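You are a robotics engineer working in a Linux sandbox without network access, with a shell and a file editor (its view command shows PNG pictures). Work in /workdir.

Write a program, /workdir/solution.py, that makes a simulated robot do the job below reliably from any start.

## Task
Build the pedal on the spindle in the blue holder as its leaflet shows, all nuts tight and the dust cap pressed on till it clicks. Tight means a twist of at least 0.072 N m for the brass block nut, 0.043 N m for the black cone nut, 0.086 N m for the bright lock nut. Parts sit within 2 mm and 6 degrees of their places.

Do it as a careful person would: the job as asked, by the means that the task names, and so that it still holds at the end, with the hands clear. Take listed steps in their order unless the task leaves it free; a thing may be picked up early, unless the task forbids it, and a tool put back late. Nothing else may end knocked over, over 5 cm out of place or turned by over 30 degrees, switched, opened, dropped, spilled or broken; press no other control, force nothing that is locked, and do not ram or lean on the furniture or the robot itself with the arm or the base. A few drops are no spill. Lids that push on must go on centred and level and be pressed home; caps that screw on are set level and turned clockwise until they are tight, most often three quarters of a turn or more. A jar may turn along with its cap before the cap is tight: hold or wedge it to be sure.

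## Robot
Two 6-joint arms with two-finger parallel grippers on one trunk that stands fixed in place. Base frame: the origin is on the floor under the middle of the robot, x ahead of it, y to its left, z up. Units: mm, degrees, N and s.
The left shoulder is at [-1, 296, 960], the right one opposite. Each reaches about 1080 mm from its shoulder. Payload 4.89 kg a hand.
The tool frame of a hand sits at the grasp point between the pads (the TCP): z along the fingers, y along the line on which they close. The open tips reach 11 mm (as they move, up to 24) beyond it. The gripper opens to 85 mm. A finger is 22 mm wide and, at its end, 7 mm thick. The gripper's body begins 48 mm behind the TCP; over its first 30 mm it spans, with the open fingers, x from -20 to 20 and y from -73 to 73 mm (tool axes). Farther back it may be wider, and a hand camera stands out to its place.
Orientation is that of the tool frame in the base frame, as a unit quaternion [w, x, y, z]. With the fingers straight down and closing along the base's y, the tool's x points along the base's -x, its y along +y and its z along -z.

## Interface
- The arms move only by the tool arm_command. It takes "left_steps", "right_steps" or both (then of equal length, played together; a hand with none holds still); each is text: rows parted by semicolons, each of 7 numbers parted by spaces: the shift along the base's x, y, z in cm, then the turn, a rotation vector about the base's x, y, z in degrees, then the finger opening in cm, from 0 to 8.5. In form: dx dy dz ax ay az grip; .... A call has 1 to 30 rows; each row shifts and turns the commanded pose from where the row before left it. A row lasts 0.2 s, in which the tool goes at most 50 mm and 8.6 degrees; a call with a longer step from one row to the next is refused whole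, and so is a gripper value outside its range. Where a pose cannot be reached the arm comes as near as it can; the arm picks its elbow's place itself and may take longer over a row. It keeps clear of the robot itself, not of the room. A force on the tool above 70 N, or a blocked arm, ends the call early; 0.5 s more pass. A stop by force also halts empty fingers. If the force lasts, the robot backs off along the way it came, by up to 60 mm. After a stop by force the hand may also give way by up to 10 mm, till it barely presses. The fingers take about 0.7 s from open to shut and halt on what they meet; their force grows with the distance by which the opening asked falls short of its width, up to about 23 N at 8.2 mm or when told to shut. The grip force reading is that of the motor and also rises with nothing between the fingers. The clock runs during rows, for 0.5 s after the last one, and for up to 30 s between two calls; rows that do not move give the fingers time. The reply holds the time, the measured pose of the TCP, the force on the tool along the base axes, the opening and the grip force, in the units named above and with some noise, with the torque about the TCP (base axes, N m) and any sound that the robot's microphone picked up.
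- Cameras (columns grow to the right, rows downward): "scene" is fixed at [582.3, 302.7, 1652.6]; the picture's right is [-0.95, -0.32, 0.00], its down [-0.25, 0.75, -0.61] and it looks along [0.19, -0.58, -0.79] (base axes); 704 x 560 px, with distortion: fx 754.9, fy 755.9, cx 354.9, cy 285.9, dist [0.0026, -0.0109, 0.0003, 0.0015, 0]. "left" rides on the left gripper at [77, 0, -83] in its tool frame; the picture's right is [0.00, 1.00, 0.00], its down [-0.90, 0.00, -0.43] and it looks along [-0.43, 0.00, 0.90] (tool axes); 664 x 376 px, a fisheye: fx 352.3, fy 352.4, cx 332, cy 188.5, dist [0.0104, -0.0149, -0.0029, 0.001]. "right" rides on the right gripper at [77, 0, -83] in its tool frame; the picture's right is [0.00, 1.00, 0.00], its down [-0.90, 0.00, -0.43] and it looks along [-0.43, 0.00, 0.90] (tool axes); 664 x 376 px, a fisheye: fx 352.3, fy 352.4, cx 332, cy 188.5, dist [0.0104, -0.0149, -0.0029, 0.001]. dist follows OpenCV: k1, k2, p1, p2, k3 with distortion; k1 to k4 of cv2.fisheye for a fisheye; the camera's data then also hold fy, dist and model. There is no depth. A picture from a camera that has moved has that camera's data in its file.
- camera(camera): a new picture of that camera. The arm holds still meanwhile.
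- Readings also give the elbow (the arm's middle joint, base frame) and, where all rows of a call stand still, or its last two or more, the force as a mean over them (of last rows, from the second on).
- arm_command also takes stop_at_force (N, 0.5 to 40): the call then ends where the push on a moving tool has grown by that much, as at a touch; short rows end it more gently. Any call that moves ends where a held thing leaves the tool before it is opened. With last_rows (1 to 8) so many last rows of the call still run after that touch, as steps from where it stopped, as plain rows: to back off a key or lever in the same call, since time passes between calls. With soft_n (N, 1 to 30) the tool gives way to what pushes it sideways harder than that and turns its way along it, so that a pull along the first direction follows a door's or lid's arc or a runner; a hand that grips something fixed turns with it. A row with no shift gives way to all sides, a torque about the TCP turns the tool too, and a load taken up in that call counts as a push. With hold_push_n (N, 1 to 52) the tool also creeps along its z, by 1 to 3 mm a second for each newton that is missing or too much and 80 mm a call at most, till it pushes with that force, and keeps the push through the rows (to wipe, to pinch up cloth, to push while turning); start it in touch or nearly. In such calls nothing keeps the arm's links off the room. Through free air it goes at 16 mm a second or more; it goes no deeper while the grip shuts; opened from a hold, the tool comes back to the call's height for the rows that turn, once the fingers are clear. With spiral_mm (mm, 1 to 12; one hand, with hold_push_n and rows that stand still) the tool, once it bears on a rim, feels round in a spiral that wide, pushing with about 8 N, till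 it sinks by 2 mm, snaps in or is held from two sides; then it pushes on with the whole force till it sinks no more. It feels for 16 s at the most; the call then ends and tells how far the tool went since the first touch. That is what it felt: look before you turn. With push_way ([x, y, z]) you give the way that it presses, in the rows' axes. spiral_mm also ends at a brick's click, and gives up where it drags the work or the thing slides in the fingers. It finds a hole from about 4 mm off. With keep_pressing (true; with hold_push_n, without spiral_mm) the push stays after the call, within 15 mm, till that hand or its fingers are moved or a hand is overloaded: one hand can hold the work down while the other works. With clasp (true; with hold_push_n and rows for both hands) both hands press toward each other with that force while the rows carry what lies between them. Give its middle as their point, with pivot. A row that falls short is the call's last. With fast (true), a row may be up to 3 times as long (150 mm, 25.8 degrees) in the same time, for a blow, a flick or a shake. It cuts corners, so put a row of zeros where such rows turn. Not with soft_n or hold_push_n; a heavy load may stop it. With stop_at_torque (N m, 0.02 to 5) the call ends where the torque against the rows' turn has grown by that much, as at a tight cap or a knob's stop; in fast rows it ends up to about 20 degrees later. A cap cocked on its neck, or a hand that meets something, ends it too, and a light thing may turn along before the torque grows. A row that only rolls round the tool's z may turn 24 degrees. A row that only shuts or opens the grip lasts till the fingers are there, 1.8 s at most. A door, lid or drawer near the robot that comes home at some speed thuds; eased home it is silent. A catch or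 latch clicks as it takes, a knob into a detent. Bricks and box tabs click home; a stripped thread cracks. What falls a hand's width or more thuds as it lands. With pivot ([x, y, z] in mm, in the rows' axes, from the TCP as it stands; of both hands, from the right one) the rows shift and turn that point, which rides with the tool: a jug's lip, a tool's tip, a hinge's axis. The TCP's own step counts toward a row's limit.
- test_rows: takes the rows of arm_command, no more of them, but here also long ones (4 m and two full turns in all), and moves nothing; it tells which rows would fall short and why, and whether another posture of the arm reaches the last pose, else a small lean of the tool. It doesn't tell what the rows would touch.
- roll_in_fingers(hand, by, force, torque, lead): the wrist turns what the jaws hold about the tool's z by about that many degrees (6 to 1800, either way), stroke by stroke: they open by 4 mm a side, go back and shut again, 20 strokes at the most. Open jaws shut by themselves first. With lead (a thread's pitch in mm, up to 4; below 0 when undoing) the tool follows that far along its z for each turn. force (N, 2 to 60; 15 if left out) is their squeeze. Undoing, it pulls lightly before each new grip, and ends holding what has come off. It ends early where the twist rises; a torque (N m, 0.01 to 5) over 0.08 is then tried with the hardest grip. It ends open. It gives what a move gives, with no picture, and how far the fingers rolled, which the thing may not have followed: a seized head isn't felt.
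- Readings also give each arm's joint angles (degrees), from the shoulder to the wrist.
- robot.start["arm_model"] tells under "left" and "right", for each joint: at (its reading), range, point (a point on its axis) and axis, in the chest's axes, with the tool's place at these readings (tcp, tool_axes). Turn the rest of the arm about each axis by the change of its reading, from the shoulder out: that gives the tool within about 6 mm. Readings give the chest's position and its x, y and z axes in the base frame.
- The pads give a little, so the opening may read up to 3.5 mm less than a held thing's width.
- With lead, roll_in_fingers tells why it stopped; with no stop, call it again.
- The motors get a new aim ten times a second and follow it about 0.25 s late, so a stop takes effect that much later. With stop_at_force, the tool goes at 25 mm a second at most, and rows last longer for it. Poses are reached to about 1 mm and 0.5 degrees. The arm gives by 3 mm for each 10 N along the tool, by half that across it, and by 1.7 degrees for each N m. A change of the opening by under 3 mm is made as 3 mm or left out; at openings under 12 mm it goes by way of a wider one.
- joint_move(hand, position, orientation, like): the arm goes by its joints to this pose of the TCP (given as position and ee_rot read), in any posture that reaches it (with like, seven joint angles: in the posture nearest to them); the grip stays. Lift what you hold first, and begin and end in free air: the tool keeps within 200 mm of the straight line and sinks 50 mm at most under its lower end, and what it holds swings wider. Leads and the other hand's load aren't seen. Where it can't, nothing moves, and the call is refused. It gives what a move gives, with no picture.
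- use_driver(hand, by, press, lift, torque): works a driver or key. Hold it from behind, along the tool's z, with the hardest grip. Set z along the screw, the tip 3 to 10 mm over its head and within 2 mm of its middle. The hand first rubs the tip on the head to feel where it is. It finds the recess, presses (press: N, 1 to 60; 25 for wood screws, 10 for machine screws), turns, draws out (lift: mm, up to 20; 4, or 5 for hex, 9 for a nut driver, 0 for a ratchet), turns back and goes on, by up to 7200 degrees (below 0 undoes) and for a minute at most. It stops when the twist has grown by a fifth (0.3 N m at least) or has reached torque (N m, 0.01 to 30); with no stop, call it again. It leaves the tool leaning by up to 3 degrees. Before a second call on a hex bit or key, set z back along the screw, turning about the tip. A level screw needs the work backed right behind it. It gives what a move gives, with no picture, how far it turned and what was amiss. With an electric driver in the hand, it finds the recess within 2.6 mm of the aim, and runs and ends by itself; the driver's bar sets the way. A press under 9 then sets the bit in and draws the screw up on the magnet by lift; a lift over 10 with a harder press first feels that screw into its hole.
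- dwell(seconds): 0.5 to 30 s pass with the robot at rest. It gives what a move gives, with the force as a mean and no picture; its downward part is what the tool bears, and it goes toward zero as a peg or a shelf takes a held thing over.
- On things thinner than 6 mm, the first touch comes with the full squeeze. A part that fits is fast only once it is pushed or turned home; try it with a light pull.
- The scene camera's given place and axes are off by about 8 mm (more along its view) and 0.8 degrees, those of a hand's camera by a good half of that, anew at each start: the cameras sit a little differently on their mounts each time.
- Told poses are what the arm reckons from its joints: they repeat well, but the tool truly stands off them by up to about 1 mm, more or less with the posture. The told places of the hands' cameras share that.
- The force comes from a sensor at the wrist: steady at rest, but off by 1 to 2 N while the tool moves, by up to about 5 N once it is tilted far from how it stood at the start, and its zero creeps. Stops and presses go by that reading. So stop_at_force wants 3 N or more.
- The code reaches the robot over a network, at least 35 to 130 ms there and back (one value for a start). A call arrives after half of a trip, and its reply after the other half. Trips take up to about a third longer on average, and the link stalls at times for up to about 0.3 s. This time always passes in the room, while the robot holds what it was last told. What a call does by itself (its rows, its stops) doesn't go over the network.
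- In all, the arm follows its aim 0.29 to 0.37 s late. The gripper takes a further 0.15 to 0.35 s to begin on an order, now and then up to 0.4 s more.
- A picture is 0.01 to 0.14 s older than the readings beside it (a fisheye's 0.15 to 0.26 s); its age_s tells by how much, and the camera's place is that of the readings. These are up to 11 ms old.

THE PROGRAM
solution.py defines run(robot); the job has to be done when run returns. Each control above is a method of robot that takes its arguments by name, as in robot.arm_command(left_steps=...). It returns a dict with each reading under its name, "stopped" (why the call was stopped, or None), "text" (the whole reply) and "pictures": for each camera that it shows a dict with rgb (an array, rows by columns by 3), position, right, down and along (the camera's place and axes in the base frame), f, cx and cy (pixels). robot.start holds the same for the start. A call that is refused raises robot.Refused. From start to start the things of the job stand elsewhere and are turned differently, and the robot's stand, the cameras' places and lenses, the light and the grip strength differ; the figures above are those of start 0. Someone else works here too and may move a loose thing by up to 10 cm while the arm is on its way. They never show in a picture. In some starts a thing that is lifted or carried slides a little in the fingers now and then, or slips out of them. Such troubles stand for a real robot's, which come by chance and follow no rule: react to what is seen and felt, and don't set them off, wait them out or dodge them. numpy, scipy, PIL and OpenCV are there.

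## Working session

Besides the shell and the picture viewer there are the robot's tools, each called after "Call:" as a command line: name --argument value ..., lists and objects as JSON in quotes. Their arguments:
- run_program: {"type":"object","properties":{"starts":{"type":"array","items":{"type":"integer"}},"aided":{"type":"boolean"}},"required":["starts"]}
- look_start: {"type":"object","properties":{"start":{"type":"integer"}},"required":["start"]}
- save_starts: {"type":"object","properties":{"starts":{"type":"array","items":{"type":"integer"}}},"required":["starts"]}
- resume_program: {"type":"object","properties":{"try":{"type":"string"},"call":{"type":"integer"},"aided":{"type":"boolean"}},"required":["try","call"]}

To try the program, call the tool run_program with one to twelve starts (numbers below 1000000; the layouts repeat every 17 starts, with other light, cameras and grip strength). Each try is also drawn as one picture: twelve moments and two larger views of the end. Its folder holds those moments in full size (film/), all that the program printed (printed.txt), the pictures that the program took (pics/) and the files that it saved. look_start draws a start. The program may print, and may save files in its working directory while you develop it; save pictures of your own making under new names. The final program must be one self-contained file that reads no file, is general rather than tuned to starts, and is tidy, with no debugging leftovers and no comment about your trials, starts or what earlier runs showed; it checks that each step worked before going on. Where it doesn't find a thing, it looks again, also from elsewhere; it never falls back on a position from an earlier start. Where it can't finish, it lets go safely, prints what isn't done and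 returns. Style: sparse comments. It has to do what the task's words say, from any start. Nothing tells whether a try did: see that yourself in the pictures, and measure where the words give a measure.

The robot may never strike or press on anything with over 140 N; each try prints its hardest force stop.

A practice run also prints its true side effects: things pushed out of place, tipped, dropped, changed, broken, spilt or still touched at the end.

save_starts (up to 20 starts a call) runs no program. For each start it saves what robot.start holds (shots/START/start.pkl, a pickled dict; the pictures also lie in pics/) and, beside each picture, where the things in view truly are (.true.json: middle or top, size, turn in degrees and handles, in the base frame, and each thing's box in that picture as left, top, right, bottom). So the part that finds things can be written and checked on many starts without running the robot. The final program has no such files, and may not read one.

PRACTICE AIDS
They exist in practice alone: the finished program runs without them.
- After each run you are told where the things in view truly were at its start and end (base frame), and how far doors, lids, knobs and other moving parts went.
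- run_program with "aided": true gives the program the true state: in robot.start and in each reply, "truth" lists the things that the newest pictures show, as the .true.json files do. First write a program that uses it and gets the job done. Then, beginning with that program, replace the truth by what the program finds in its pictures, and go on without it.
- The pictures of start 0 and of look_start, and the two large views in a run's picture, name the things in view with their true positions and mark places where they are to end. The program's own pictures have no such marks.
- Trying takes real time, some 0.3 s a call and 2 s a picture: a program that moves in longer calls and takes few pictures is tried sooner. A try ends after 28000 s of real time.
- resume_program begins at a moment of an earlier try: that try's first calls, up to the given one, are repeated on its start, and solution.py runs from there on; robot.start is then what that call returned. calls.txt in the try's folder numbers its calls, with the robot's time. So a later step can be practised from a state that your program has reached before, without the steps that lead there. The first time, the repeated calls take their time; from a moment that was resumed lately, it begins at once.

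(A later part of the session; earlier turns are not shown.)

```bash
cd /workdir/dev; cat p92_job.py
```

```text
# ---------------------------------------------------------------- building

class Step:
    """A part's place: its height over the holder's underside, or on a bolt (0 for both) over the frame's."""

    def __init__(self, name, height, bolt=None, probe=None, twist=None):
        self.name, self.height, self.bolt, self.twist = name, height, bolt, twist
        self.probe = probe  # finger opening and height at which the fingertips meet the seated ring


PITCH, THREAD, PLATE_HEIGHT = 1.0, 6.0, 86.9
STEPS = [Step('dust seal', 29.4, probe=(17.5, 33.4)), Step('ball cage', 33.2, probe=(12.2, 36.8)),
         Step('lower cup', 33.3, probe=(15.5, 39.4)), Step('frame', 33.6), Step('barrel', 39.6),
         Step('tread block', 5, bolt=1), Step('tread block', 5, bolt=-1), Step('end plate', PLATE_HEIGHT, bolt=0),
         Step('brass nut', 89.6, bolt=1, twist=0.072), Step('brass nut', 89.6, bolt=-1, twist=0.072),
         Step('upper cup', 114.8, probe=(15.5, 125.8)), Step('ball cage', 121.4, probe=(12.2, 125.8)),
         Step('cone nut', 126.2, twist=0.043), Step('washer', 135.2, probe=(12.2, 137.3)),
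         Step('lock nut', 137.1, twist=0.086), Step('dust cap', 126)]
SEARCH = [0.8 * ring * (rz(360 * k / count) @ X) for ring, count in ((1, 6), (2, 10), (3, 14)) for k in range(count)]


class Builder(Handler):
    def part(self, name, fitted=False):
        return next(p for p in self.world.parts if p.name == name and p.fitted == fitted)

    def pedal(self, skip=()):
        return [(p.shape, p.T) for p in self.world.parts if p.fitted and p not in skip] + [(SPINDLE, self.world.holder)]

    def target(self, step):
        """Where a step's part comes to rest on its rod, and the rod's tip: its shape, pose and height."""
        if step.bolt is None:
            base, tip = self.world.holder, SPINDLE_TIP
        elif step.twist:
            base, tip = self.part('end plate', True).T @ pose(-PLATE_HEIGHT * Z), BOLT_TIPS[step.bolt]
        else:
            base, tip = self.part('frame', True).T, BOLT_TIPS[step.bolt]
        seat = base @ pose([BOLT * (step.bolt or 0), 0, step.height + THREAD * bool(step.twist)])
        return seat, tip, base, base[2, 3] + tip.bounds[1, 2]

    def way_down(self, part, hold, width, seat, top):
        """How to bring a held part down a rod from height top: (cost, the part's pose at its seat, drop left), or None."""
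        world, options = self.world, []
        P = world.points([part])
        P = P[norm(P - seat[:3, 3]) < 330]
        above = world.table + SPINDLE_TOP + 10 - seat[2, 3]
        for spin in range(0, 360, 15) if part.shape in ROUND + NUTS else (0, 180):
            T = seat @ pose(R=rz(spin)) @ inv(hold)
            room = world.room(np.array([T, shifted(T, Z * (above + 10)), self.sighting(T, above), shifted(T, -40 * T[:3, 2])])).min()
            if room >= 0:
                options.append((abs(wrap(hand_yaw(T) - 90)) / 90 + max(0, 20 - room) / 10, spin, T))
        most = 0 if part.shape in NUTS + (CAP,) else min(13, max(top - seat[2, 3] - 3, 0))
        best = None
        for cost, spin, T in sorted(options, key=lambda option: option[0]):
            if best and cost > best[0]:
                break
            drop = np.inf
            for rise in np.r_[np.arange(above, 13, -6), 13, 11, 9:-1:-1]:
                if min(world.clearance(shifted(T, Z * rise), w, P) for w in (width, width + 7)) < 1:
                    break
                drop = rise
            if drop <= most and (best is None or cost + drop / 4 < best[0]):
                if world.clearance(stretch(shifted(T, Z * drop), -T[:3, 2], 40), width + 7, P, floor=1) >= 1:
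                    best = cost + drop / 4, pose(R=rz(spin)), drop
        return best

    @staticmethod
    def sighting(T, rise, aside=28):
        """The hand above T and to one side, so that its camera sees the rod beside the held part."""
        return shifted(T, rise * Z + aside * unit(np.cross(T[:3, 1], Z)))

    def sight(self, step, spin):
        """Looks at the held part and the rod's tip in one picture; returns the part's seat as seen from there."""
        world, shape, looks = self.world, self.held.shape, 0
        for aside in (28, 42, -30, 56, -44, 20):
            seat, tip, base, _ = self.target(step)
            T = self.sighting(seat @ spin @ inv(self.hold), world.table + SPINDLE_TOP + 10 - seat[2, 3], aside)
            around = place(inv(T @ self.hold) @ base, rings(3.5, [0]) + tip.solids[0].bounds.mean(0))
            hidden = shape.hides(around, place(inv(self.hold), self.mount[:3, 3])).any() and shape is not PLATE
            if (hidden and (looks or aside != 20)) or not self.route(T):
                continue
            self.travel(T)
            view, looks = self.look(), looks + 1
            held = [(shape, self.measure_hold(view))]
            if shape is BRASS_NUT:
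                plate = self.part('end plate', True)
                T, score = fit(PLATE, plate.T, [view], upright_freedom(1, 0, 2.5), 1.1, others=held + self.pedal([plate]))
                print('  plate', (T - plate.T)[:2, 3], bearing(T[:, 0]).round(1), round(score, 2))  #dbg
                plate.T = T if score > 0.5 else plate.T
                seat, tip, base, _ = self.target(step)
            ways = upright_freedom(0.9 if looks == 1 else 1.3, 0, 1.0 * (shape is PLATE))
            T, score = fit(tip, base, [view], ways, 0.5, rounds=1, others=held + self.pedal())
            off = norm((T @ inv(base) @ seat - seat)[:3, 3])
            print('  rod', aside, (T @ inv(base) @ seat - seat)[:2, 3], round(score, 2))  #dbg
            show('hand', view, held + [(tip, T)], place(held[0][1], shape.middle * .6) - aside * .36 * np.cross(view.tool[:3, 1], Z), 110 if shape in TALL or shape is PLATE else 75)  #dbg
            if score > 0.42 + 0.06 * off and off < 3.5:
                return T @ inv(base) @ seat @ spin
            if looks == 3:
                break
        if not looks:
            raise Failed('there is no clear way to the spindle')
        return seat @ spin

    def lower(self, seat, top, drop, taps):
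        """Brings the held part down its rod, tapping round where it catches; returns how far above its seat it ends."""
        arm, world, shape = self.arm, self.world, self.held.shape
        end, slack = seat[2, 3] + drop, arm.force
        catches = [top, end + 3] + [world.table + SHOULDER] * (shape in (CAGE, LOWER_CUP, UPPER_CUP)) + [top - 19.5] * (shape is BLOCK)
        at = lambda z, d=0, yaw=0: shifted(seat, Z * (z - seat[2, 3]) + d) @ pose(R=rz(yaw)) @ inv(self.hold)
        height = lambda: (arm.T @ self.hold)[2, 3]

        def descend(to, d=0, yaw=0):
            heights = [height()]
            while heights[-1] > to:
                slow = any(-3.5 < heights[-1] - z < 6 for z in catches)
                heights.append(max(heights[-1] - (1.2 if slow else 4), to))
            stopped = arm.follow(np.array([arm.T] + [at(z, d, yaw) for z in heights[1:] or heights]), stop_at_force=3.5)
            self.check_grip()
            return not stopped

        arm.line(at(world.table + SPINDLE_TOP + 10))
        if top - end < 6:
            # A nut goes on only a little way, so the rod's tip is first felt with its rim.
            aside = 2.5 * arm.T[:3, 1]
            if not (descend(top + 5, aside) and descend(top - 2, aside)) and height() > top - 1.5:
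                print('  rim', round(height() - top, 1))  #dbg
                self.hold = inv(arm.T) @ shifted(arm.T @ self.hold, Z * (top - height()))
            arm.line(at(top + 4, aside))
            arm.line(at(top + 3))
        for to in (top + 7, top + 2.5, end - 2):
            if to < height() and not descend(to):
                break
        for _ in range(4):
            print('  lower', (height() - world.table).round(1), 'end', round(end - world.table, 1), (arm.p - at(height())[:3, 3])[:2], arm.force)  #dbg
            first = stuck = height()
            if stuck < end + 1.4:
                break
            on_tip = stuck > top - 3
            slides_home = shape in ROUND and shape not in TALL and abs(stuck - world.table - SHOULDER) > 3
            for number, d in enumerate([0 * X] + SEARCH[:taps if on_tip else 0 if slides_home else 16]):
                yaw = (0, 2.5, -2.5)[number % 3] * (shape is BLOCK and not on_tip)
                arm.line(at(stuck + 2.8, d, yaw))
                if shape in NUTS and arm.force[2] < slack[2] - 4:
                    return 0.0
                if number and not on_tip and (arm.force - slack) @ unit(d) < -3.5:
                    continue
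                descend(max(stuck - 3.5, end - 2), d, yaw)
                if height() < max(stuck - 2.4, end + 1.3):
                    print('   found', number, d[:2], round(height() - stuck, 1))  #dbg
                    seat = shifted(seat, d) @ pose(R=rz(yaw))
                    break
                stuck = np.clip(height(), stuck, first + 1)
            else:
                arm.line(at(stuck + 2.8))
                descend(end - 2)
                break
            if height() > end + 1.3:
                descend(end - 2)
        return height() - seat[2, 3]

    def put_on(self, part, step, attempt):
        """Brings a part onto its rod and lets it go there."""
        arm = self.arm
        seat, _, _, top = self.target(step)
        onward = lambda hold, width: self.way_down(part, hold, width, seat, top)
        if self.held and attempt % 3 == 2:
            self.set_down()
        if not self.held:
            self.fetch(part, onward)
        plan = onward(self.hold, self.grasp.width)
        if plan is None:
            self.set_down()
            raise Failed('the %s lay badly in the fingers' % part.name)
        seat, drop = self.sight(step, plan[1]), plan[2]
        arm.clicked = False
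        try:
            left = self.lower(seat, top, drop, 30 if attempt else 16)
        except Slipped:
            left = 0.0
        show('down', self.look(), [(part.shape, arm.T @ self.hold)])  #dbg
        if left > drop + 1.5 and (seat[2, 3] + left > top - 12 or not step.probe):
            raise Failed('the %s did not go down its rod' % part.name)
        if part.shape is CAP and self.grips():
            arm.rows(np.zeros((6, 3)), hold_push_n=8, push_way=[0, 0, -1])
        self.let_go(pose([*(arm.T @ self.hold)[:2, 3], seat[2, 3]], seat[:3, :3]) if step.twist else seat)
        part.fitted = True
        if not step.probe:
            arm.shift(-40 * arm.T[:3, 2], step=12)

    def press_home(self, part, opening, top):
        """Feels with the fingertips astride the spindle how high a ring lies, and rubs it in if it hangs; False if it isn't there."""
        arm, there = self.arm, False
        if norm((arm.p - part.middle)[:2]) > 25 or self.grasp not in upright_grasps(part.shape):
            self.grasp = min(upright_grasps(part.shape), key=lambda grasp: grasp.cost + abs(wrap(hand_yaw(grasp.G) - 90)))
            arm.fingers(self.grasp.width + 7)
            self.travel(shifted(pose(part.T[:3, 3]) @ self.grasp.G, 20 * Z))
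        else:
            arm.shift(Z * (part.shape.size[2] + 7), step=6)
        seated = pose(self.world.holder[:3, 3]) @ level_grasp(opening, top, 0, hand_yaw(arm.T), self.grasp.pitch).G
        arm.line(shifted(seated, Z * max(arm.p[2] - seated[2, 3], 7)), step=6)
        arm.fingers(opening)
        arm.line(shifted(seated, Z * min(arm.p[2] - seated[2, 3], 12)), step=3, stop_at_force=3)
        for radius in (0.9, 1.3, 1.6, 1.3, None):
            arm.line(shifted(seated, -4 * Z), step=1.2, stop_at_force=3)
            high = arm.p[2] - seated[2, 3]
            there |= high > -1.6 or arm.width > opening + 1.5
            print('  probe', part.name, round(high, 1), arm.force, arm.width)  #dbg
            if high < 1.7 or radius is None:
                break
            ring = [shifted(seated, Z * (high - 0.8) + radius * (rz(a) @ X)) for a in range(0, 720, 45)]
            arm.follow(np.array([arm.T] + ring + [shifted(seated, Z * (high + 2.5))]))
        arm.shift(6 * Z, step=6)
        arm.fingers(self.grasp.width + 7)
        arm.shift(-40 * arm.T[:3, 2], step=12)
        if high >= 1.7:
            print('The %s lies %.1f mm high' % (part.name, high))
        return there

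    def seen_in_place(self, part):
        """Looks at the pedal from two sides, and from two more if in doubt, for whether a part is in its place."""
        ways = upright_freedom(0.8, 1.2, 2 * (part.shape not in ROUND))
        for first in (30, -120):
            views = self.views_of(part.middle + 20 * Z * (part.shape in TALL), 2, first)
            T, score = fit(part.shape, part.T, views, ways, fineness(part.shape), others=self.pedal([part]))
            print('  seat', part.name, T[:3, 3] - part.T[:3, 3], wrap(bearing(T[:, 0]) - bearing(part.T[:, 0])).round(1), round(score, 2))  #dbg
            for view in views: show('seat', view, [(part.shape, T)])  #dbg
            if score > 0.3 and norm((T - part.T)[:3, 3]) < 3:
                if part.shape is FRAME:
                    part.T = pose([*self.world.holder[:2, 3], part.T[2, 3]], T[:3, :3])
                return True
        return False

    def reach_nut(self, nut, look):
        """Brings the upright hand astride a nut's flats, with the wrist wound back for a long turn."""
        arm, world = self.arm, self.world
        flats, P = RING_HOLDS[nut.shape][0], world.points([nut])
        P = P[norm(P - nut.middle) < 120]
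        level = max(nut.shape.size[2] - 5, 1.5) + pad_tip(flats)
        hand = lambda yaw, rise=0: pose(nut.T[:3, 3] + Z * (level + rise), hand_rot(yaw))
        clear = lambda poses: world.clearance(np.array(poses), flats + 7, P, floor=1.2) >= 1.2
        first = arm.kin.solve(hand(0))[0][0] + 168
        yaws = first - (first - bearing(nut.T[:, 0])) % 60 - np.array([0, 60, 120])
        yaw = next((yaw for yaw in yaws if clear([hand(yaw)])), yaws[0])
        rise = next((r for r in (0, 9, 18, 27) if (r > 10 or not look) and clear([hand(a, r) for a in range(0, 180, 15)])), 36)
        if norm((arm.p - nut.middle)[:2]) > 4 or arm.T[2, 2] > -0.999:
            arm.fingers(flats + 7)
            self.travel(hand(yaw, rise))
        else:
            if rise:
                arm.shift(Z * (hand(0, rise)[2, 3] - arm.p[2]), step=12)
            arm.spin(yaw - arm.joints[0] + arm.joints[-1])
        if look:
            view = self.look()
            ways = freedom([0.8 * view.tool[:3, 1], 0.8 * view.tool[:3, 0] if nut.shape is BRASS_NUT else Z], [4 * Z])
            T, score = max((fit(nut.shape, nut.T @ pose(R=rz(a)), [view], ways, 1.0, others=self.pedal([nut])) for a in (0, 20, -20)),
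                           key=lambda found: found[1])
            print('   nut', (T - nut.T)[:3, 3], wrap(bearing(T[:, 0]) - bearing(nut.T[:, 0]), 60).round(1), round(score, 2))  #dbg
            show('nut', view, [(nut.shape, T)])  #dbg
            if score > 0.35 and norm((T - nut.T)[:3, 3]) < 4:
                nut.T = T
                yaw += wrap(bearing(T[:, 0]) - yaw, 60)
                yaw -= 60 * (yaw > first + 2)
        if rise:
            arm.line(hand(yaw, 7), step=5, stop_at_force=5)
        arm.line(hand(yaw), step=1.8, stop_at_force=4)
        if arm.p[2] > hand(yaw)[2, 3] + 2.5:
            raise Failed('the fingers met something beside the ' + nut.name)

    def tighten(self, nut, step):
        """Runs a nut down in long turns until it stops, and twists it there until it is tight; False if it isn't there."""
        arm, flats = self.arm, RING_HOLDS[nut.shape][0]
        floor = self.target(step)[0][2, 3] - THREAD
        stopped, firm, twists = False, 0, []
        for stroke in range(32):
            self.reach_nut(nut, stopped or stroke % 3 == 0 or stroke == 1)
            zero = self.resting_twist() if stopped else 0
            arm.fingers(flats - 9)
            there = flats - 1.5 < arm.width < flats * 1.16 + 1.5
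            before, high = arm.joints[-1], nut.T[2, 3] - floor
            z0 = arm.p[2]  #dbg
            twist, cammed = self.wrench(zero, 2.1 * step.twist) if there and stopped else (0, False)
            if twist > step.twist + 0.025:
                firm += 1 + cammed + 3 * (twist > 2.1 * step.twist)
            if twist > 0.055:
                twists.append(twist)
            elif there:
                speed = 8 if high < 1.3 else 22 if stroke else 11
                stopped = arm.spin(arm.joints[-1] - 166, speed, hold_push_n=3, stop_at_torque=0.065)
            turned = arm.joints[-1] - before
            nut.T = pose(nut.T[:3, 3] - Z * np.clip(PITCH * turned / 360, 0, max(high, 0)), rz(-turned * (not cammed)) @ nut.T[:3, :3])
            print('  stroke', stroke, 'z', round(nut.T[2, 3] - self.world.table, 1), 'dz', round(arm.p[2] - z0, 1), round(turned), bool(stopped), arm.width, arm.force, arm.moment[2])  #dbg
            stopped = bool(stopped) or high < 0.3
            arm.fingers(flats + 7)
            if not there or firm >= 4 or len(twists) > 6:
                break
        arm.shift(36 * Z, step=12)
        if there and not twists:
            raise Hopeless('the %s does not get tight' % nut.name)
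        if there and (max(twists) < step.twist + 0.02 or high > 2):
            print('The %s may not be home: it held %.3f N m, %.1f mm above its place' % (nut.name, max(twists), high))
        nut.T[2, 3] = floor
        return there

    def resting_twist(self):
        readings = []
        for _ in range(3):
            self.arm.rows(np.zeros(3))
            readings.append(self.arm.moment[2])
        return np.mean(readings)

    def wrench(self, zero, goal):
        """Turns the gripped nut on in small steps; returns the twist reached, and whether its corners forced the fingers apart."""
        arm, twists, narrowest = self.arm, [0.0], self.arm.width
        for _ in range(7):
            arm.spin(-3.5)
            twists.append(arm.moment[2] - zero)
            narrowest = min(narrowest, arm.width)
            cammed = arm.width > narrowest + 1
            if cammed or np.mean(twists[-2:]) > goal or len(twists) > 4 and max(twists) < 0.04:
                break
        print('  twist', np.round(twists[1:], 3), round(zero, 3), narrowest, arm.width)  #dbg
        return np.convolve(twists, [0.5, 0.5]).max(), cammed

    def press_cap(self, cap):
        """Presses the cap with the shut fingertips, on past its click; tells whether it stays home once they lift."""
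        arm = self.arm
        arm.fingers(0)
        T = pose(cap.T[:3, 3] + Z * (CAP.size[2] + pad_tip(0)), hand_rot(90))
        self.travel(shifted(T, 20 * Z))
        tops, home = [], False
        for attempt in range(4):
            if self.close_in(shifted(T, -5 * Z), Z, arm.p[2] - T[2, 3] + 5, 3):
                break
            tops.append(arm.p[2] - T[2, 3])
            print('  touch', arm.p - T[:3, 3], arm.clicked)  #dbg
            home = attempt > 0 and (arm.clicked or tops[-1] < min(tops[0] - 1, -0.5))
            if home:
                break
            past_click = 0
            for force in (8, 18, 30, 42, 52, 52, 52):
                arm.rows(np.zeros((8, 3)), hold_push_n=force)
                print('  press', force, arm.p - T[:3, 3], arm.force)  #dbg
                past_click += arm.clicked and force > 18
                if past_click > 1 + attempt:
                    break
            arm.shift(12 * Z, step=2)
            arm.feel()
        arm.shift(40 * Z, step=10)
        return home

    def square_up(self):
        """Turns the pedal, by one of its blocks, back from the holder's pins to the middle."""
        arm, holder, plate = self.arm, self.world.holder, self.part('end plate', True)
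        T = holder @ pose([-BOLT - 3, 0, 103 + pad_tip(24)], hand_rot(0))
        arm.fingers(42)
        for _ in range(4):
            self.travel(shifted(T, 32 * Z))
            found, score = fit(PLATE, plate.T, [self.look()], upright_freedom(1, 0, 2.5), 1.1, others=self.pedal([plate]))
            askew = wrap(bearing(found[:, 0]) - bearing(holder[:, 0]), 180)
            print('  square', round(askew, 1), round(score, 2))  #dbg
            if score < 0.35 or abs(askew) < 1.2 or not self.close_in(T, Z, 32, 4):
                break
            arm.fingers(20)
            arm.shift(holder[:3, 1] * BOLT * np.radians(askew), step=0.5, stop_at_force=4)
            print('   turned', arm.width, arm.force, arm.p - T[:3, 3])  #dbg
            arm.fingers(42)
            arm.shift(32 * Z, step=12)
        self.travel(shifted(T, 45 * Z))
        for part in self.world.parts:
            if part.fitted:
                x, _, z = place(inv(holder), part.T[:3, 3])
                part.T = holder @ pose([BOLT * round(x / BOLT), 0, z])

    def secure(self, part, step):
        """Makes a part fast where that is asked for; tells whether it is in its place."""
        if step.probe:
            return self.press_home(part, *step.probe)
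        if step.twist:
            return self.tighten(part, step)
        return (part.shape is not CAP or self.press_cap(part)) and self.seen_in_place(part)

    def persist(self, action, times):
        """Calls action with the number of the attempt until it goes through; tells whether it did."""
        for attempt in range(times):
            try:
                action(attempt)
                return True
            except Failed as trouble:
                print('Trying again:', trouble)
                self.withdraw()
        return False

    def prepare(self):
        """Stands up the blocks and the cap if they lie, before the pedal is in the way."""
        lies = lambda part: part.T is not None and part.T[2, 2] < 0.97
        for part in self.world.parts:
            if part.shape in (BLOCK, CAP) and lies(part) and self.way_to_shift(part):
                self.persist(lambda attempt: self.fetch(part), 3)
                if self.held and not self.persist(lambda attempt: self.set_down(), 3):
                    raise Hopeless('the %s cannot be put down' % part.name)
        self.world.parts.sort(key=lambda part: not lies(part))

    def do(self, step):
        part = self.part(step.name)

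        def fit_part(attempt):
            try:
                if not part.fitted:
                    self.put_on(part, step, attempt)
            except Lost:
                # A part that is nowhere on the bench may have dropped onto its rod.
                part.T, part.fitted = self.target(step)[0], True
                if self.secure(part, step):
                    return
                part.T, part.fitted = None, False
                raise
            if not self.secure(part, step):
                part.fitted, part.doubtful = False, True
                part.T = part.T if part.shape is CAP else None
                raise Failed('the %s is not in its place' % part.name)

        if not self.persist(fit_part, 12):
            raise Hopeless('the %s could not be fitted' % step.name)
        if part.shape is UPPER_CUP:
            self.persist(lambda attempt: self.square_up(), 2)

    def retire(self):
        """Puts down what is still held and takes the hand clear of the work."""
        if self.world.table is not None:
            self.withdraw()
            if self.held:
                self.persist(lambda attempt: self.set_down(), 3)
            self.persist(lambda attempt: self.travel(self.world.site @ pose([-200, 0, 250], hand_rot(0))), 3)


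def run(robot):
    builder, left = Builder(robot), list(STEPS)
    try:
        builder.survey()
        builder.prepare()
        while left:
            builder.do(left[0])
            left.pop(0)
        print('The pedal is built.')
    except (Failed, Hopeless, robot.Refused) as trouble:
        print('Stopped: %s. Not done: %s.' % (trouble, ', '.join(step.name for step in left)))
    builder.retire()
```

```bash
cd /workdir/dev; cat p0_head.py p1_arm.py p4_kit.py; cat x5.py
```

```text
"""Builds the rubber-block pedal on the spindle in the blue holder, with the right arm and its hand camera."""
import functools
import itertools

import cv2
import numpy as np
from scipy import ndimage
from scipy.optimize import least_squares
from scipy.spatial import ConvexHull, cKDTree
from scipy.spatial.transform import Rotation as Rot

X, Y, Z = np.eye(3)
DOWN = np.diag([-1.0, 1.0, -1.0])


class Failed(Exception):
    """Something went wrong that may go right at another attempt."""


class Slipped(Failed):
    """The held part has left the fingers."""


class Hopeless(Exception):
    """The job cannot be finished."""


class Lost(Hopeless):
    """A part is nowhere to be seen on the bench."""


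# ---------------------------------------------------------------- geometry

def unit(v):
    v = np.asarray(v, float)
    return v / (np.linalg.norm(v, axis=-1, keepdims=True) + 1e-12)


def norm(v):
    return np.linalg.norm(v, axis=-1)


def turn(degrees):
    return Rot.from_rotvec(np.asarray(degrees, float), degrees=True).as_matrix()


def turn_of(R):
    return Rot.from_matrix(R).as_rotvec(degrees=True)


def rz(degrees):
    return turn(Z * degrees)


def wrap(angle, period=360.0):
    return (angle + period / 2) % period - period / 2


def bearing(v):
    return np.degrees(np.arctan2(v[..., 1], v[..., 0]))


def angle_between(a, b):
    return np.degrees(np.arccos(np.clip(np.sum(unit(a) * unit(b), -1), -1, 1)))


def swing(a, b):
    """The shortest rotation that takes direction a to direction b."""
    axis = np.cross(a, b)
    if norm(axis) < 1e-9:
        axis = np.cross(a, X if abs(a[0]) < 0.9 else Y)
    return turn(unit(axis) * angle_between(a, b))


def pose(p=(0, 0, 0), R=np.eye(3)):
    T = np.eye(4)
    T[:3, :3], T[:3, 3] = R, p
    return T


def inv(T):
    return pose(-T[:3, :3].T @ T[:3, 3], T[:3, :3].T)


def place(T, P):
    return np.asarray(P, float) @ T[:3, :3].T + T[:3, 3]


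def shifted(T, d):
    return pose(T[:3, 3] + d, T[:3, :3])


def hand_rot(yaw=0.0, pitch=0.0):
    """Fingers down, the camera looking toward yaw; pitch tips the fingers that way."""
    return rz(yaw) @ turn(-Y * pitch) @ DOWN


def grid(*axes):
    return np.stack(np.meshgrid(*axes, indexing='ij'), -1)


def sphere(count):
    """Evenly spread directions, from up to down."""
    k = np.arange(count) + 0.5
    z = 1 - 2 * k / count
    return np.column_stack([np.sqrt(1 - z * z) * np.cos(2.4 * k), np.sqrt(1 - z * z) * np.sin(2.4 * k), z])


def sample(image, uv):
    """Bilinear values of an image at pixel places of any shape; zero outside."""
    flat = np.asarray(uv, np.float32).reshape(-1, 2)
    width = min(max(len(flat), 1), 4096)
    padded = np.concatenate([flat, np.zeros((-len(flat) % width if len(flat) else 1, 2), np.float32)])
    out = cv2.remap(image, padded.reshape(-1, width, 2), None, cv2.INTER_LINEAR)
    return out.reshape((-1,) + image.shape[2:])[:len(flat)].reshape(np.shape(uv)[:-1] + image.shape[2:])


# ---------------------------------------------------------------- the arm

class Kinematics:
    """Closed-form joint angles and link places of a six-joint arm, elbow up."""

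    def __init__(self, start, side):
        model = start['arm_model'][side]
        chest = pose(start['chest position'], np.array(start['chest axes']).T)
        base, shoulder, _, elbow, wrist1, wrist2, wrist3 = place(chest, model['point'])
        across = unit(chest[:3, :3] @ model['axis'][1])
        flat = lambda v: norm(v - across * (v @ across))
        self.base = np.array([base[0], base[1], shoulder[2]])
        self.upper, self.fore = flat(elbow - shoulder), flat(wrist1 - elbow)
        self.offset = (wrist2 - base) @ across
        self.fore_offset = (wrist1 - base) @ across
        self.link = np.array(model['axis'][5]) @ (wrist2 - wrist3)
        self.hand = norm(place(chest, model['tcp']) - wrist3) + 100.0
        self.range = np.array(model['range'], float)[[0, 1, 3, 4, 5, 6]]

    def solve(self, T):
        """For tool poses (..., 4, 4): joint angles, spare reach, and the elbow and wrist places."""
        x, z = T[..., :3, 0], T[..., :3, 2]
        centre = T[..., :3, 3] - self.hand * z
        d = centre - self.base
        q1 = np.arctan2(d[..., 1], d[..., 0]) - np.arcsin(np.clip(self.offset / norm(d[..., :2]), -1, 1))
        ahead = np.stack([np.cos(q1), np.sin(q1), 0 * q1], -1)
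        across = np.cross(Z, ahead)
        back = unit(np.cross(across, z))
        wrist2 = centre + self.link * back
        r, h = np.sum((wrist2 - self.base) * ahead, -1), (wrist2 - self.base)[..., 2]
        span = np.hypot(r, h)
        bend = np.arccos(np.clip((span ** 2 - self.upper ** 2 - self.fore ** 2) / (2 * self.upper * self.fore), -1, 1))
        lean = np.arctan2(r, h) - np.arctan2(self.fore * np.sin(bend), self.upper + self.fore * np.cos(bend))
        pitch = np.arctan2(-back[..., 2], -np.sum(back * ahead, -1))
        q5 = np.arccos(np.clip(np.sum(across * z, -1), -1, 1))
        q6 = np.arctan2(np.sum(np.cross(back, x) * z, -1), np.sum(back * x, -1))
        joints = np.degrees(np.stack([q1, lean, bend, lean + bend + pitch, q5, q6], -1))
        side = self.base + self.fore_offset * across
        elbow = side + self.upper * (np.sin(lean)[..., None] * ahead + np.cos(lean)[..., None] * Z)
        wrist1 = side + r[..., None] * ahead + h[..., None] * Z
        return joints, self.upper + self.fore - span, (elbow, wrist1, wrist2, centre, across)

    def reaches(self, T):
        joints, spare, _ = self.solve(T)
        inside = (joints > self.range[:, 0] + 6) & (joints < self.range[:, 1] - 10)
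        return (spare > 8) & inside.all(-1) & (abs(joints[..., 4] - 90) < 70)

    def path(self, A, B, step=35.0, step_turn=7.0):
        """Poses from A to B on a straight line, turning the way round that the last joint allows."""
        leans, yaws = [], []
        for T in (A, B):
            lean = swing(-Z, T[:3, 2])
            joints = self.solve(T)[0]
            guess = joints[0] - joints[5]
            leans.append(turn_of(lean))
            yaws.append(guess + wrap(bearing(-(lean.T @ T[:3, 0])) - guess))
        angle = np.hypot(norm(leans[1] - leans[0]), yaws[1] - yaws[0]) * 1.1
        count = int(max(1, np.ceil(norm(B[:3, 3] - A[:3, 3]) / step), np.ceil(angle / step_turn)))
        s = np.linspace(0, 1, count + 1)[:, None]
        out = np.tile(np.eye(4), (count + 1, 1, 1))
        out[:, :3, 3] = A[:3, 3] * (1 - s) + B[:3, 3] * s
        out[:, :3, :3] = turn(leans[0] * (1 - s) + leans[1] * s) @ turn(Z * (yaws[0] * (1 - s) + yaws[1] * s)) @ DOWN
        return out


class Arm:
    def __init__(self, robot, side):
        self.robot, self.side = robot, side
        self.kin, self.clicked = Kinematics(robot.start, side), False
        self.take(robot.start)
        self.grip = min(self.width, 85.0)

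    def take(self, reply):
        s = self.side
        w, x, y, z = reply[s + '_ee_rot']
        self.T = pose(reply[s + '_position'], Rot.from_quat([x, y, z, w]).as_matrix())
        self.width = reply[s + '_gripper_width']
        self.force = np.array(reply.get(s + '_mean force', reply[s + '_wrist_force']), float)
        self.moment = np.array(reply[s + '_moment'], float)
        self.joints = reply[s + '_joint angles']
        heard = ' '.join(line for line in reply['text'].splitlines() if line.startswith('heard'))
        self.clicked = (self.clicked or 'snap' in heard or 'click' in heard) and 'pop' not in heard
        return reply.get('stopped')

    @property
    def p(self):
        return self.T[:3, 3].copy()

    def rows(self, shifts, turns=None, grip=None, **options):
        """Plays rows of shifts (mm) and turns (degrees); returns why it stopped, or None."""
        if grip is not None:
            self.grip = float(np.clip(grip, 0, 85))
        shifts = np.reshape(shifts, (-1, 3))
        turns = np.zeros_like(shifts) if turns is None else np.reshape(turns, (-1, 3))
        table = np.column_stack([shifts / 10, turns, np.full(len(shifts), self.grip / 10)])
        for first in range(0, len(table), 30):
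            text = '; '.join(' '.join('%.4f' % v for v in row) for row in table[first:first + 30])
            stopped = self.take(self.robot.arm_command(**{self.side + '_steps': text}, **options))
            if stopped:
                return stopped
        return None

    def follow(self, poses, **options):
        turns = turn_of(poses[1:, :3, :3] @ poses[:-1, :3, :3].transpose(0, 2, 1))
        return self.rows(np.diff(poses[:, :3, 3], axis=0), turns, **options)

    def line(self, T, step=35.0, **options):
        return self.follow(self.kin.path(self.T, T, step), **options)

    def shift(self, d, step=35.0, **options):
        count = max(1, int(np.ceil(norm(d) / step)))
        return self.rows(np.tile(np.asarray(d) / count, (count, 1)), **options)

    def spin(self, degrees, step=23.5, **options):
        """Turns the upright hand about itself, anticlockwise as seen from above."""
        count = max(1, int(np.ceil(abs(degrees) / step)))
        return self.rows(np.zeros((count, 3)), np.tile(Z * degrees / count, (count, 1)), **options)

    def fingers(self, opening):
        if abs(opening - self.grip) > 0.1:
            self.rows(np.zeros(3), grip=opening)

    def feel(self):
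        self.rows(np.zeros((2, 3)))
        return self.force


# ---------------------------------------------------------------- the kit (each part's z runs up its bore from its underside)

BOLT = 26.0
_half = np.vstack([arc(10, -90, 90, 9, (BOLT, 0)), arc(14, 45.6, 134.4, 7)])
PLATE_OUTLINE = np.vstack([_half, -_half])
SEAL = Shape(tube(7.5, 11, 0, 4))
CAGE = Shape(tube(4.8, 8.4, 0, 3.6))
CUP_PROFILE = np.array([(8.6, 0), (11, 0), (11, 1.8), (9.4, 1.8), (9.4, 6.1), (5.9, 6.1), (5.9, 11), (4.8, 11), (4.8, 4.6), (8.6, 4.6)])
LOWER_CUP = Shape(Lathe(CUP_PROFILE))
UPPER_CUP = Shape(Lathe(CUP_PROFILE[::-1] * [1, -1] + [0, 11]))
WASHER = Shape(tube(3.9, 8, 0, 2))
BRASS_NUT = Shape(Prism(hexagon(11), 0, 8, [(0, 0, 2.8)]))
CONE_NUT = Shape(Prism(hexagon(13), 0, 9, [(0, 0, 3.8)]))
LOCK_NUT = Shape(Prism(hexagon(12), 0, 6, [(0, 0, 3.7)]))
BARREL = Shape(tube(6.5, 8, 0, 80))
CAP = Shape(Lathe([(11.6, 0), (12.9, 0), (12.9, 17.5), (11.4, 22.7), (0, 24.3), (0, 23), (10.5, 21.5), (11.6, 17.5)]))
PLATE = Shape(Prism(PLATE_OUTLINE, 0, 2.6, [(0, 0, 9.9), (BOLT, 0, 3), (-BOLT, 0, 3)]))
FRAME = Shape(Prism(PLATE_OUTLINE, 2.4, 5, [(0, 0, 9.9)]),
              *[solid for x in (-BOLT, BOLT)
                for solid in (rod(4, 0, 2.4, (x, 0)), box(5.6, 5.6, 5, 80, (x, 0)), rod(2.5, 80, 99.5, (x, 0)))])
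BOLT_TIPS = {side: Shape(rod(1.65, 99.4, 99.5, (side * BOLT, 0))) for side in (-1, 1)}
BOLT_TIPS[0] = BOLT_TIPS[-1] + BOLT_TIPS[1]
BLOCK = Shape(Loft((chamfered(16.8, 18, 2), 0), (chamfered(21, 24.4, 2.8), 6.8),
                   (chamfered(21, 24.4, 2.8), 74.8), (chamfered(16.8, 18, 2), 81.6)))

ROUND = (SEAL, CAGE, LOWER_CUP, UPPER_CUP, WASHER, BARREL, CAP)
NUTS = (BRASS_NUT, CONE_NUT, LOCK_NUT)
TALL = (FRAME, BARREL, BLOCK, CAP)
REVERSIBLE = (SEAL, CAGE, WASHER, BARREL, BLOCK, PLATE) + NUTS

SHOULDER, SPINDLE_TOP = 118.6, 146.0
SPINDLE = Shape(Lathe([(0, 25), (11.4, 25), (11.4, 29.4), (6.9, 29.4), (6.9, 33.2), (4.2, 33.2), (4.2, SHOULDER),
                       (3.5, SHOULDER), (3.5, SPINDLE_TOP - 1), (2.6, SPINDLE_TOP), (0, SPINDLE_TOP)]))
SPINDLE_TIP = Shape(rod(2.6, SPINDLE_TOP - 0.1, SPINDLE_TOP))
HOLDER_BLOCK = Shape(box(94.6, 58.4, 0, 25))
HOLDER = SPINDLE + HOLDER_BLOCK + Shape(*[box(17.8, 34.4, 0, 5, (x, 0)) for x in (-56.2, 56.2)],
                                        *[rod(4.5, 5, 7, (x, 0)) for x in (-57, 57)],
                                        *[rod(2.1, 25, 37, (x, y)) for x in (-28, 28) for y in (-13.2, 13.2)])
BOARD = Shape(box(260, 180, 0, 9))

# Each board's stands, and the parts on them: name, shape and place on the board.
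SMALL_BOARD_PARTS = [('dust seal', SEAL, pose([-95, -64, 17])), ('ball cage', CAGE, pose([-95, 1, 17])),
                     ('ball cage', CAGE, pose([30, 65, 17])), ('lower cup', LOWER_CUP, pose([-32, -64, 17])),
                     ('upper cup', UPPER_CUP, pose([-32, 1, 13])), ('washer', WASHER, pose([30, -65, 17])),
                     ('cone nut', CONE_NUT, pose([30, 0, 17], rz(90))), ('lock nut', LOCK_NUT, pose([95, -55, 17], rz(90)))]
SMALL_BOARD_STANDS = Shape(*[rod(radius, 9, T[2, 3], T[:2, 3])
                             for (_, _, T), radius in zip(SMALL_BOARD_PARTS, (9.5, 7, 7, 10, 5.5, 5.5, 5.5, 5.5))])
LARGE_BOARD_PARTS = [('barrel', BARREL, pose([-44, -61.3, 12])), ('end plate', PLATE, pose([27, 34.7, 18], rz(90))),
                     ('brass nut', BRASS_NUT, pose([-99, 65.7, 17], rz(90))), ('brass nut', BRASS_NUT, pose([-99, 5.7, 17], rz(90)))]
LARGE_BOARD_STANDS = Shape(*[rod(10, 9, 12, (x, -61.3)) for x in (-44, 21, 100)], *[rod(2.6, 12, 28, (x, -61.3)) for x in (21, 100)],
                           *[box(32, 6, 9, 18, (x, y)) for x in (27, 98) for y in (18.3, 51.8)],
                           *[rod(5, 9, 17, (-99, y)) for y in (5.7, 65.7)])
BOARDS = [(SMALL_BOARD_STANDS, SMALL_BOARD_PARTS), (LARGE_BOARD_STANDS, LARGE_BOARD_PARTS)]
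LEAFLET_LEAN = 30.0


def run(robot):
    robot=Counted(robot,limit=80)
    w=restore(robot,glob.glob('/workdir/runs/030_start25/ck_cap.pkl')[0]); arm=w.arm; arm.take(robot.start); arm.grip=0; arm.clicked=False
    cap=w.part('dust cap',True); T=pose(cap.T[:3,3]+Z*(CAP.size[2]+pad_tip(0)),hand_rot(90))
    rep=lambda s: print(s,arm.p-T[:3,3],arm.force,arm.clicked)
    w.close_in(shifted(T,-5*Z),Z,24,3); rep('touch')
    for f in (8,18,30): arm.rows(np.zeros((8,3)),hold_push_n=f); rep('press %d'%f)
    for d in ([-1,0],[-1,0],[-1,0],[1,0],[1,0],[0,1],[0,1],[0,-2],[0,-1],[0,-1],[0,2],[1.5,0],[1.5,0],[-2,0]):
        arm.rows(np.tile([d[0]/3,d[1]/3,0],(3,1)),hold_push_n=30); rep('move %s'%d)
    arm.shift(30*Z,step=3); rep('up')
    w.close_in(shifted(T,-5*Z),Z,20,3); rep('touch'); arm.shift(30*Z,step=5); rep('up')
    print('.'*1500)
```

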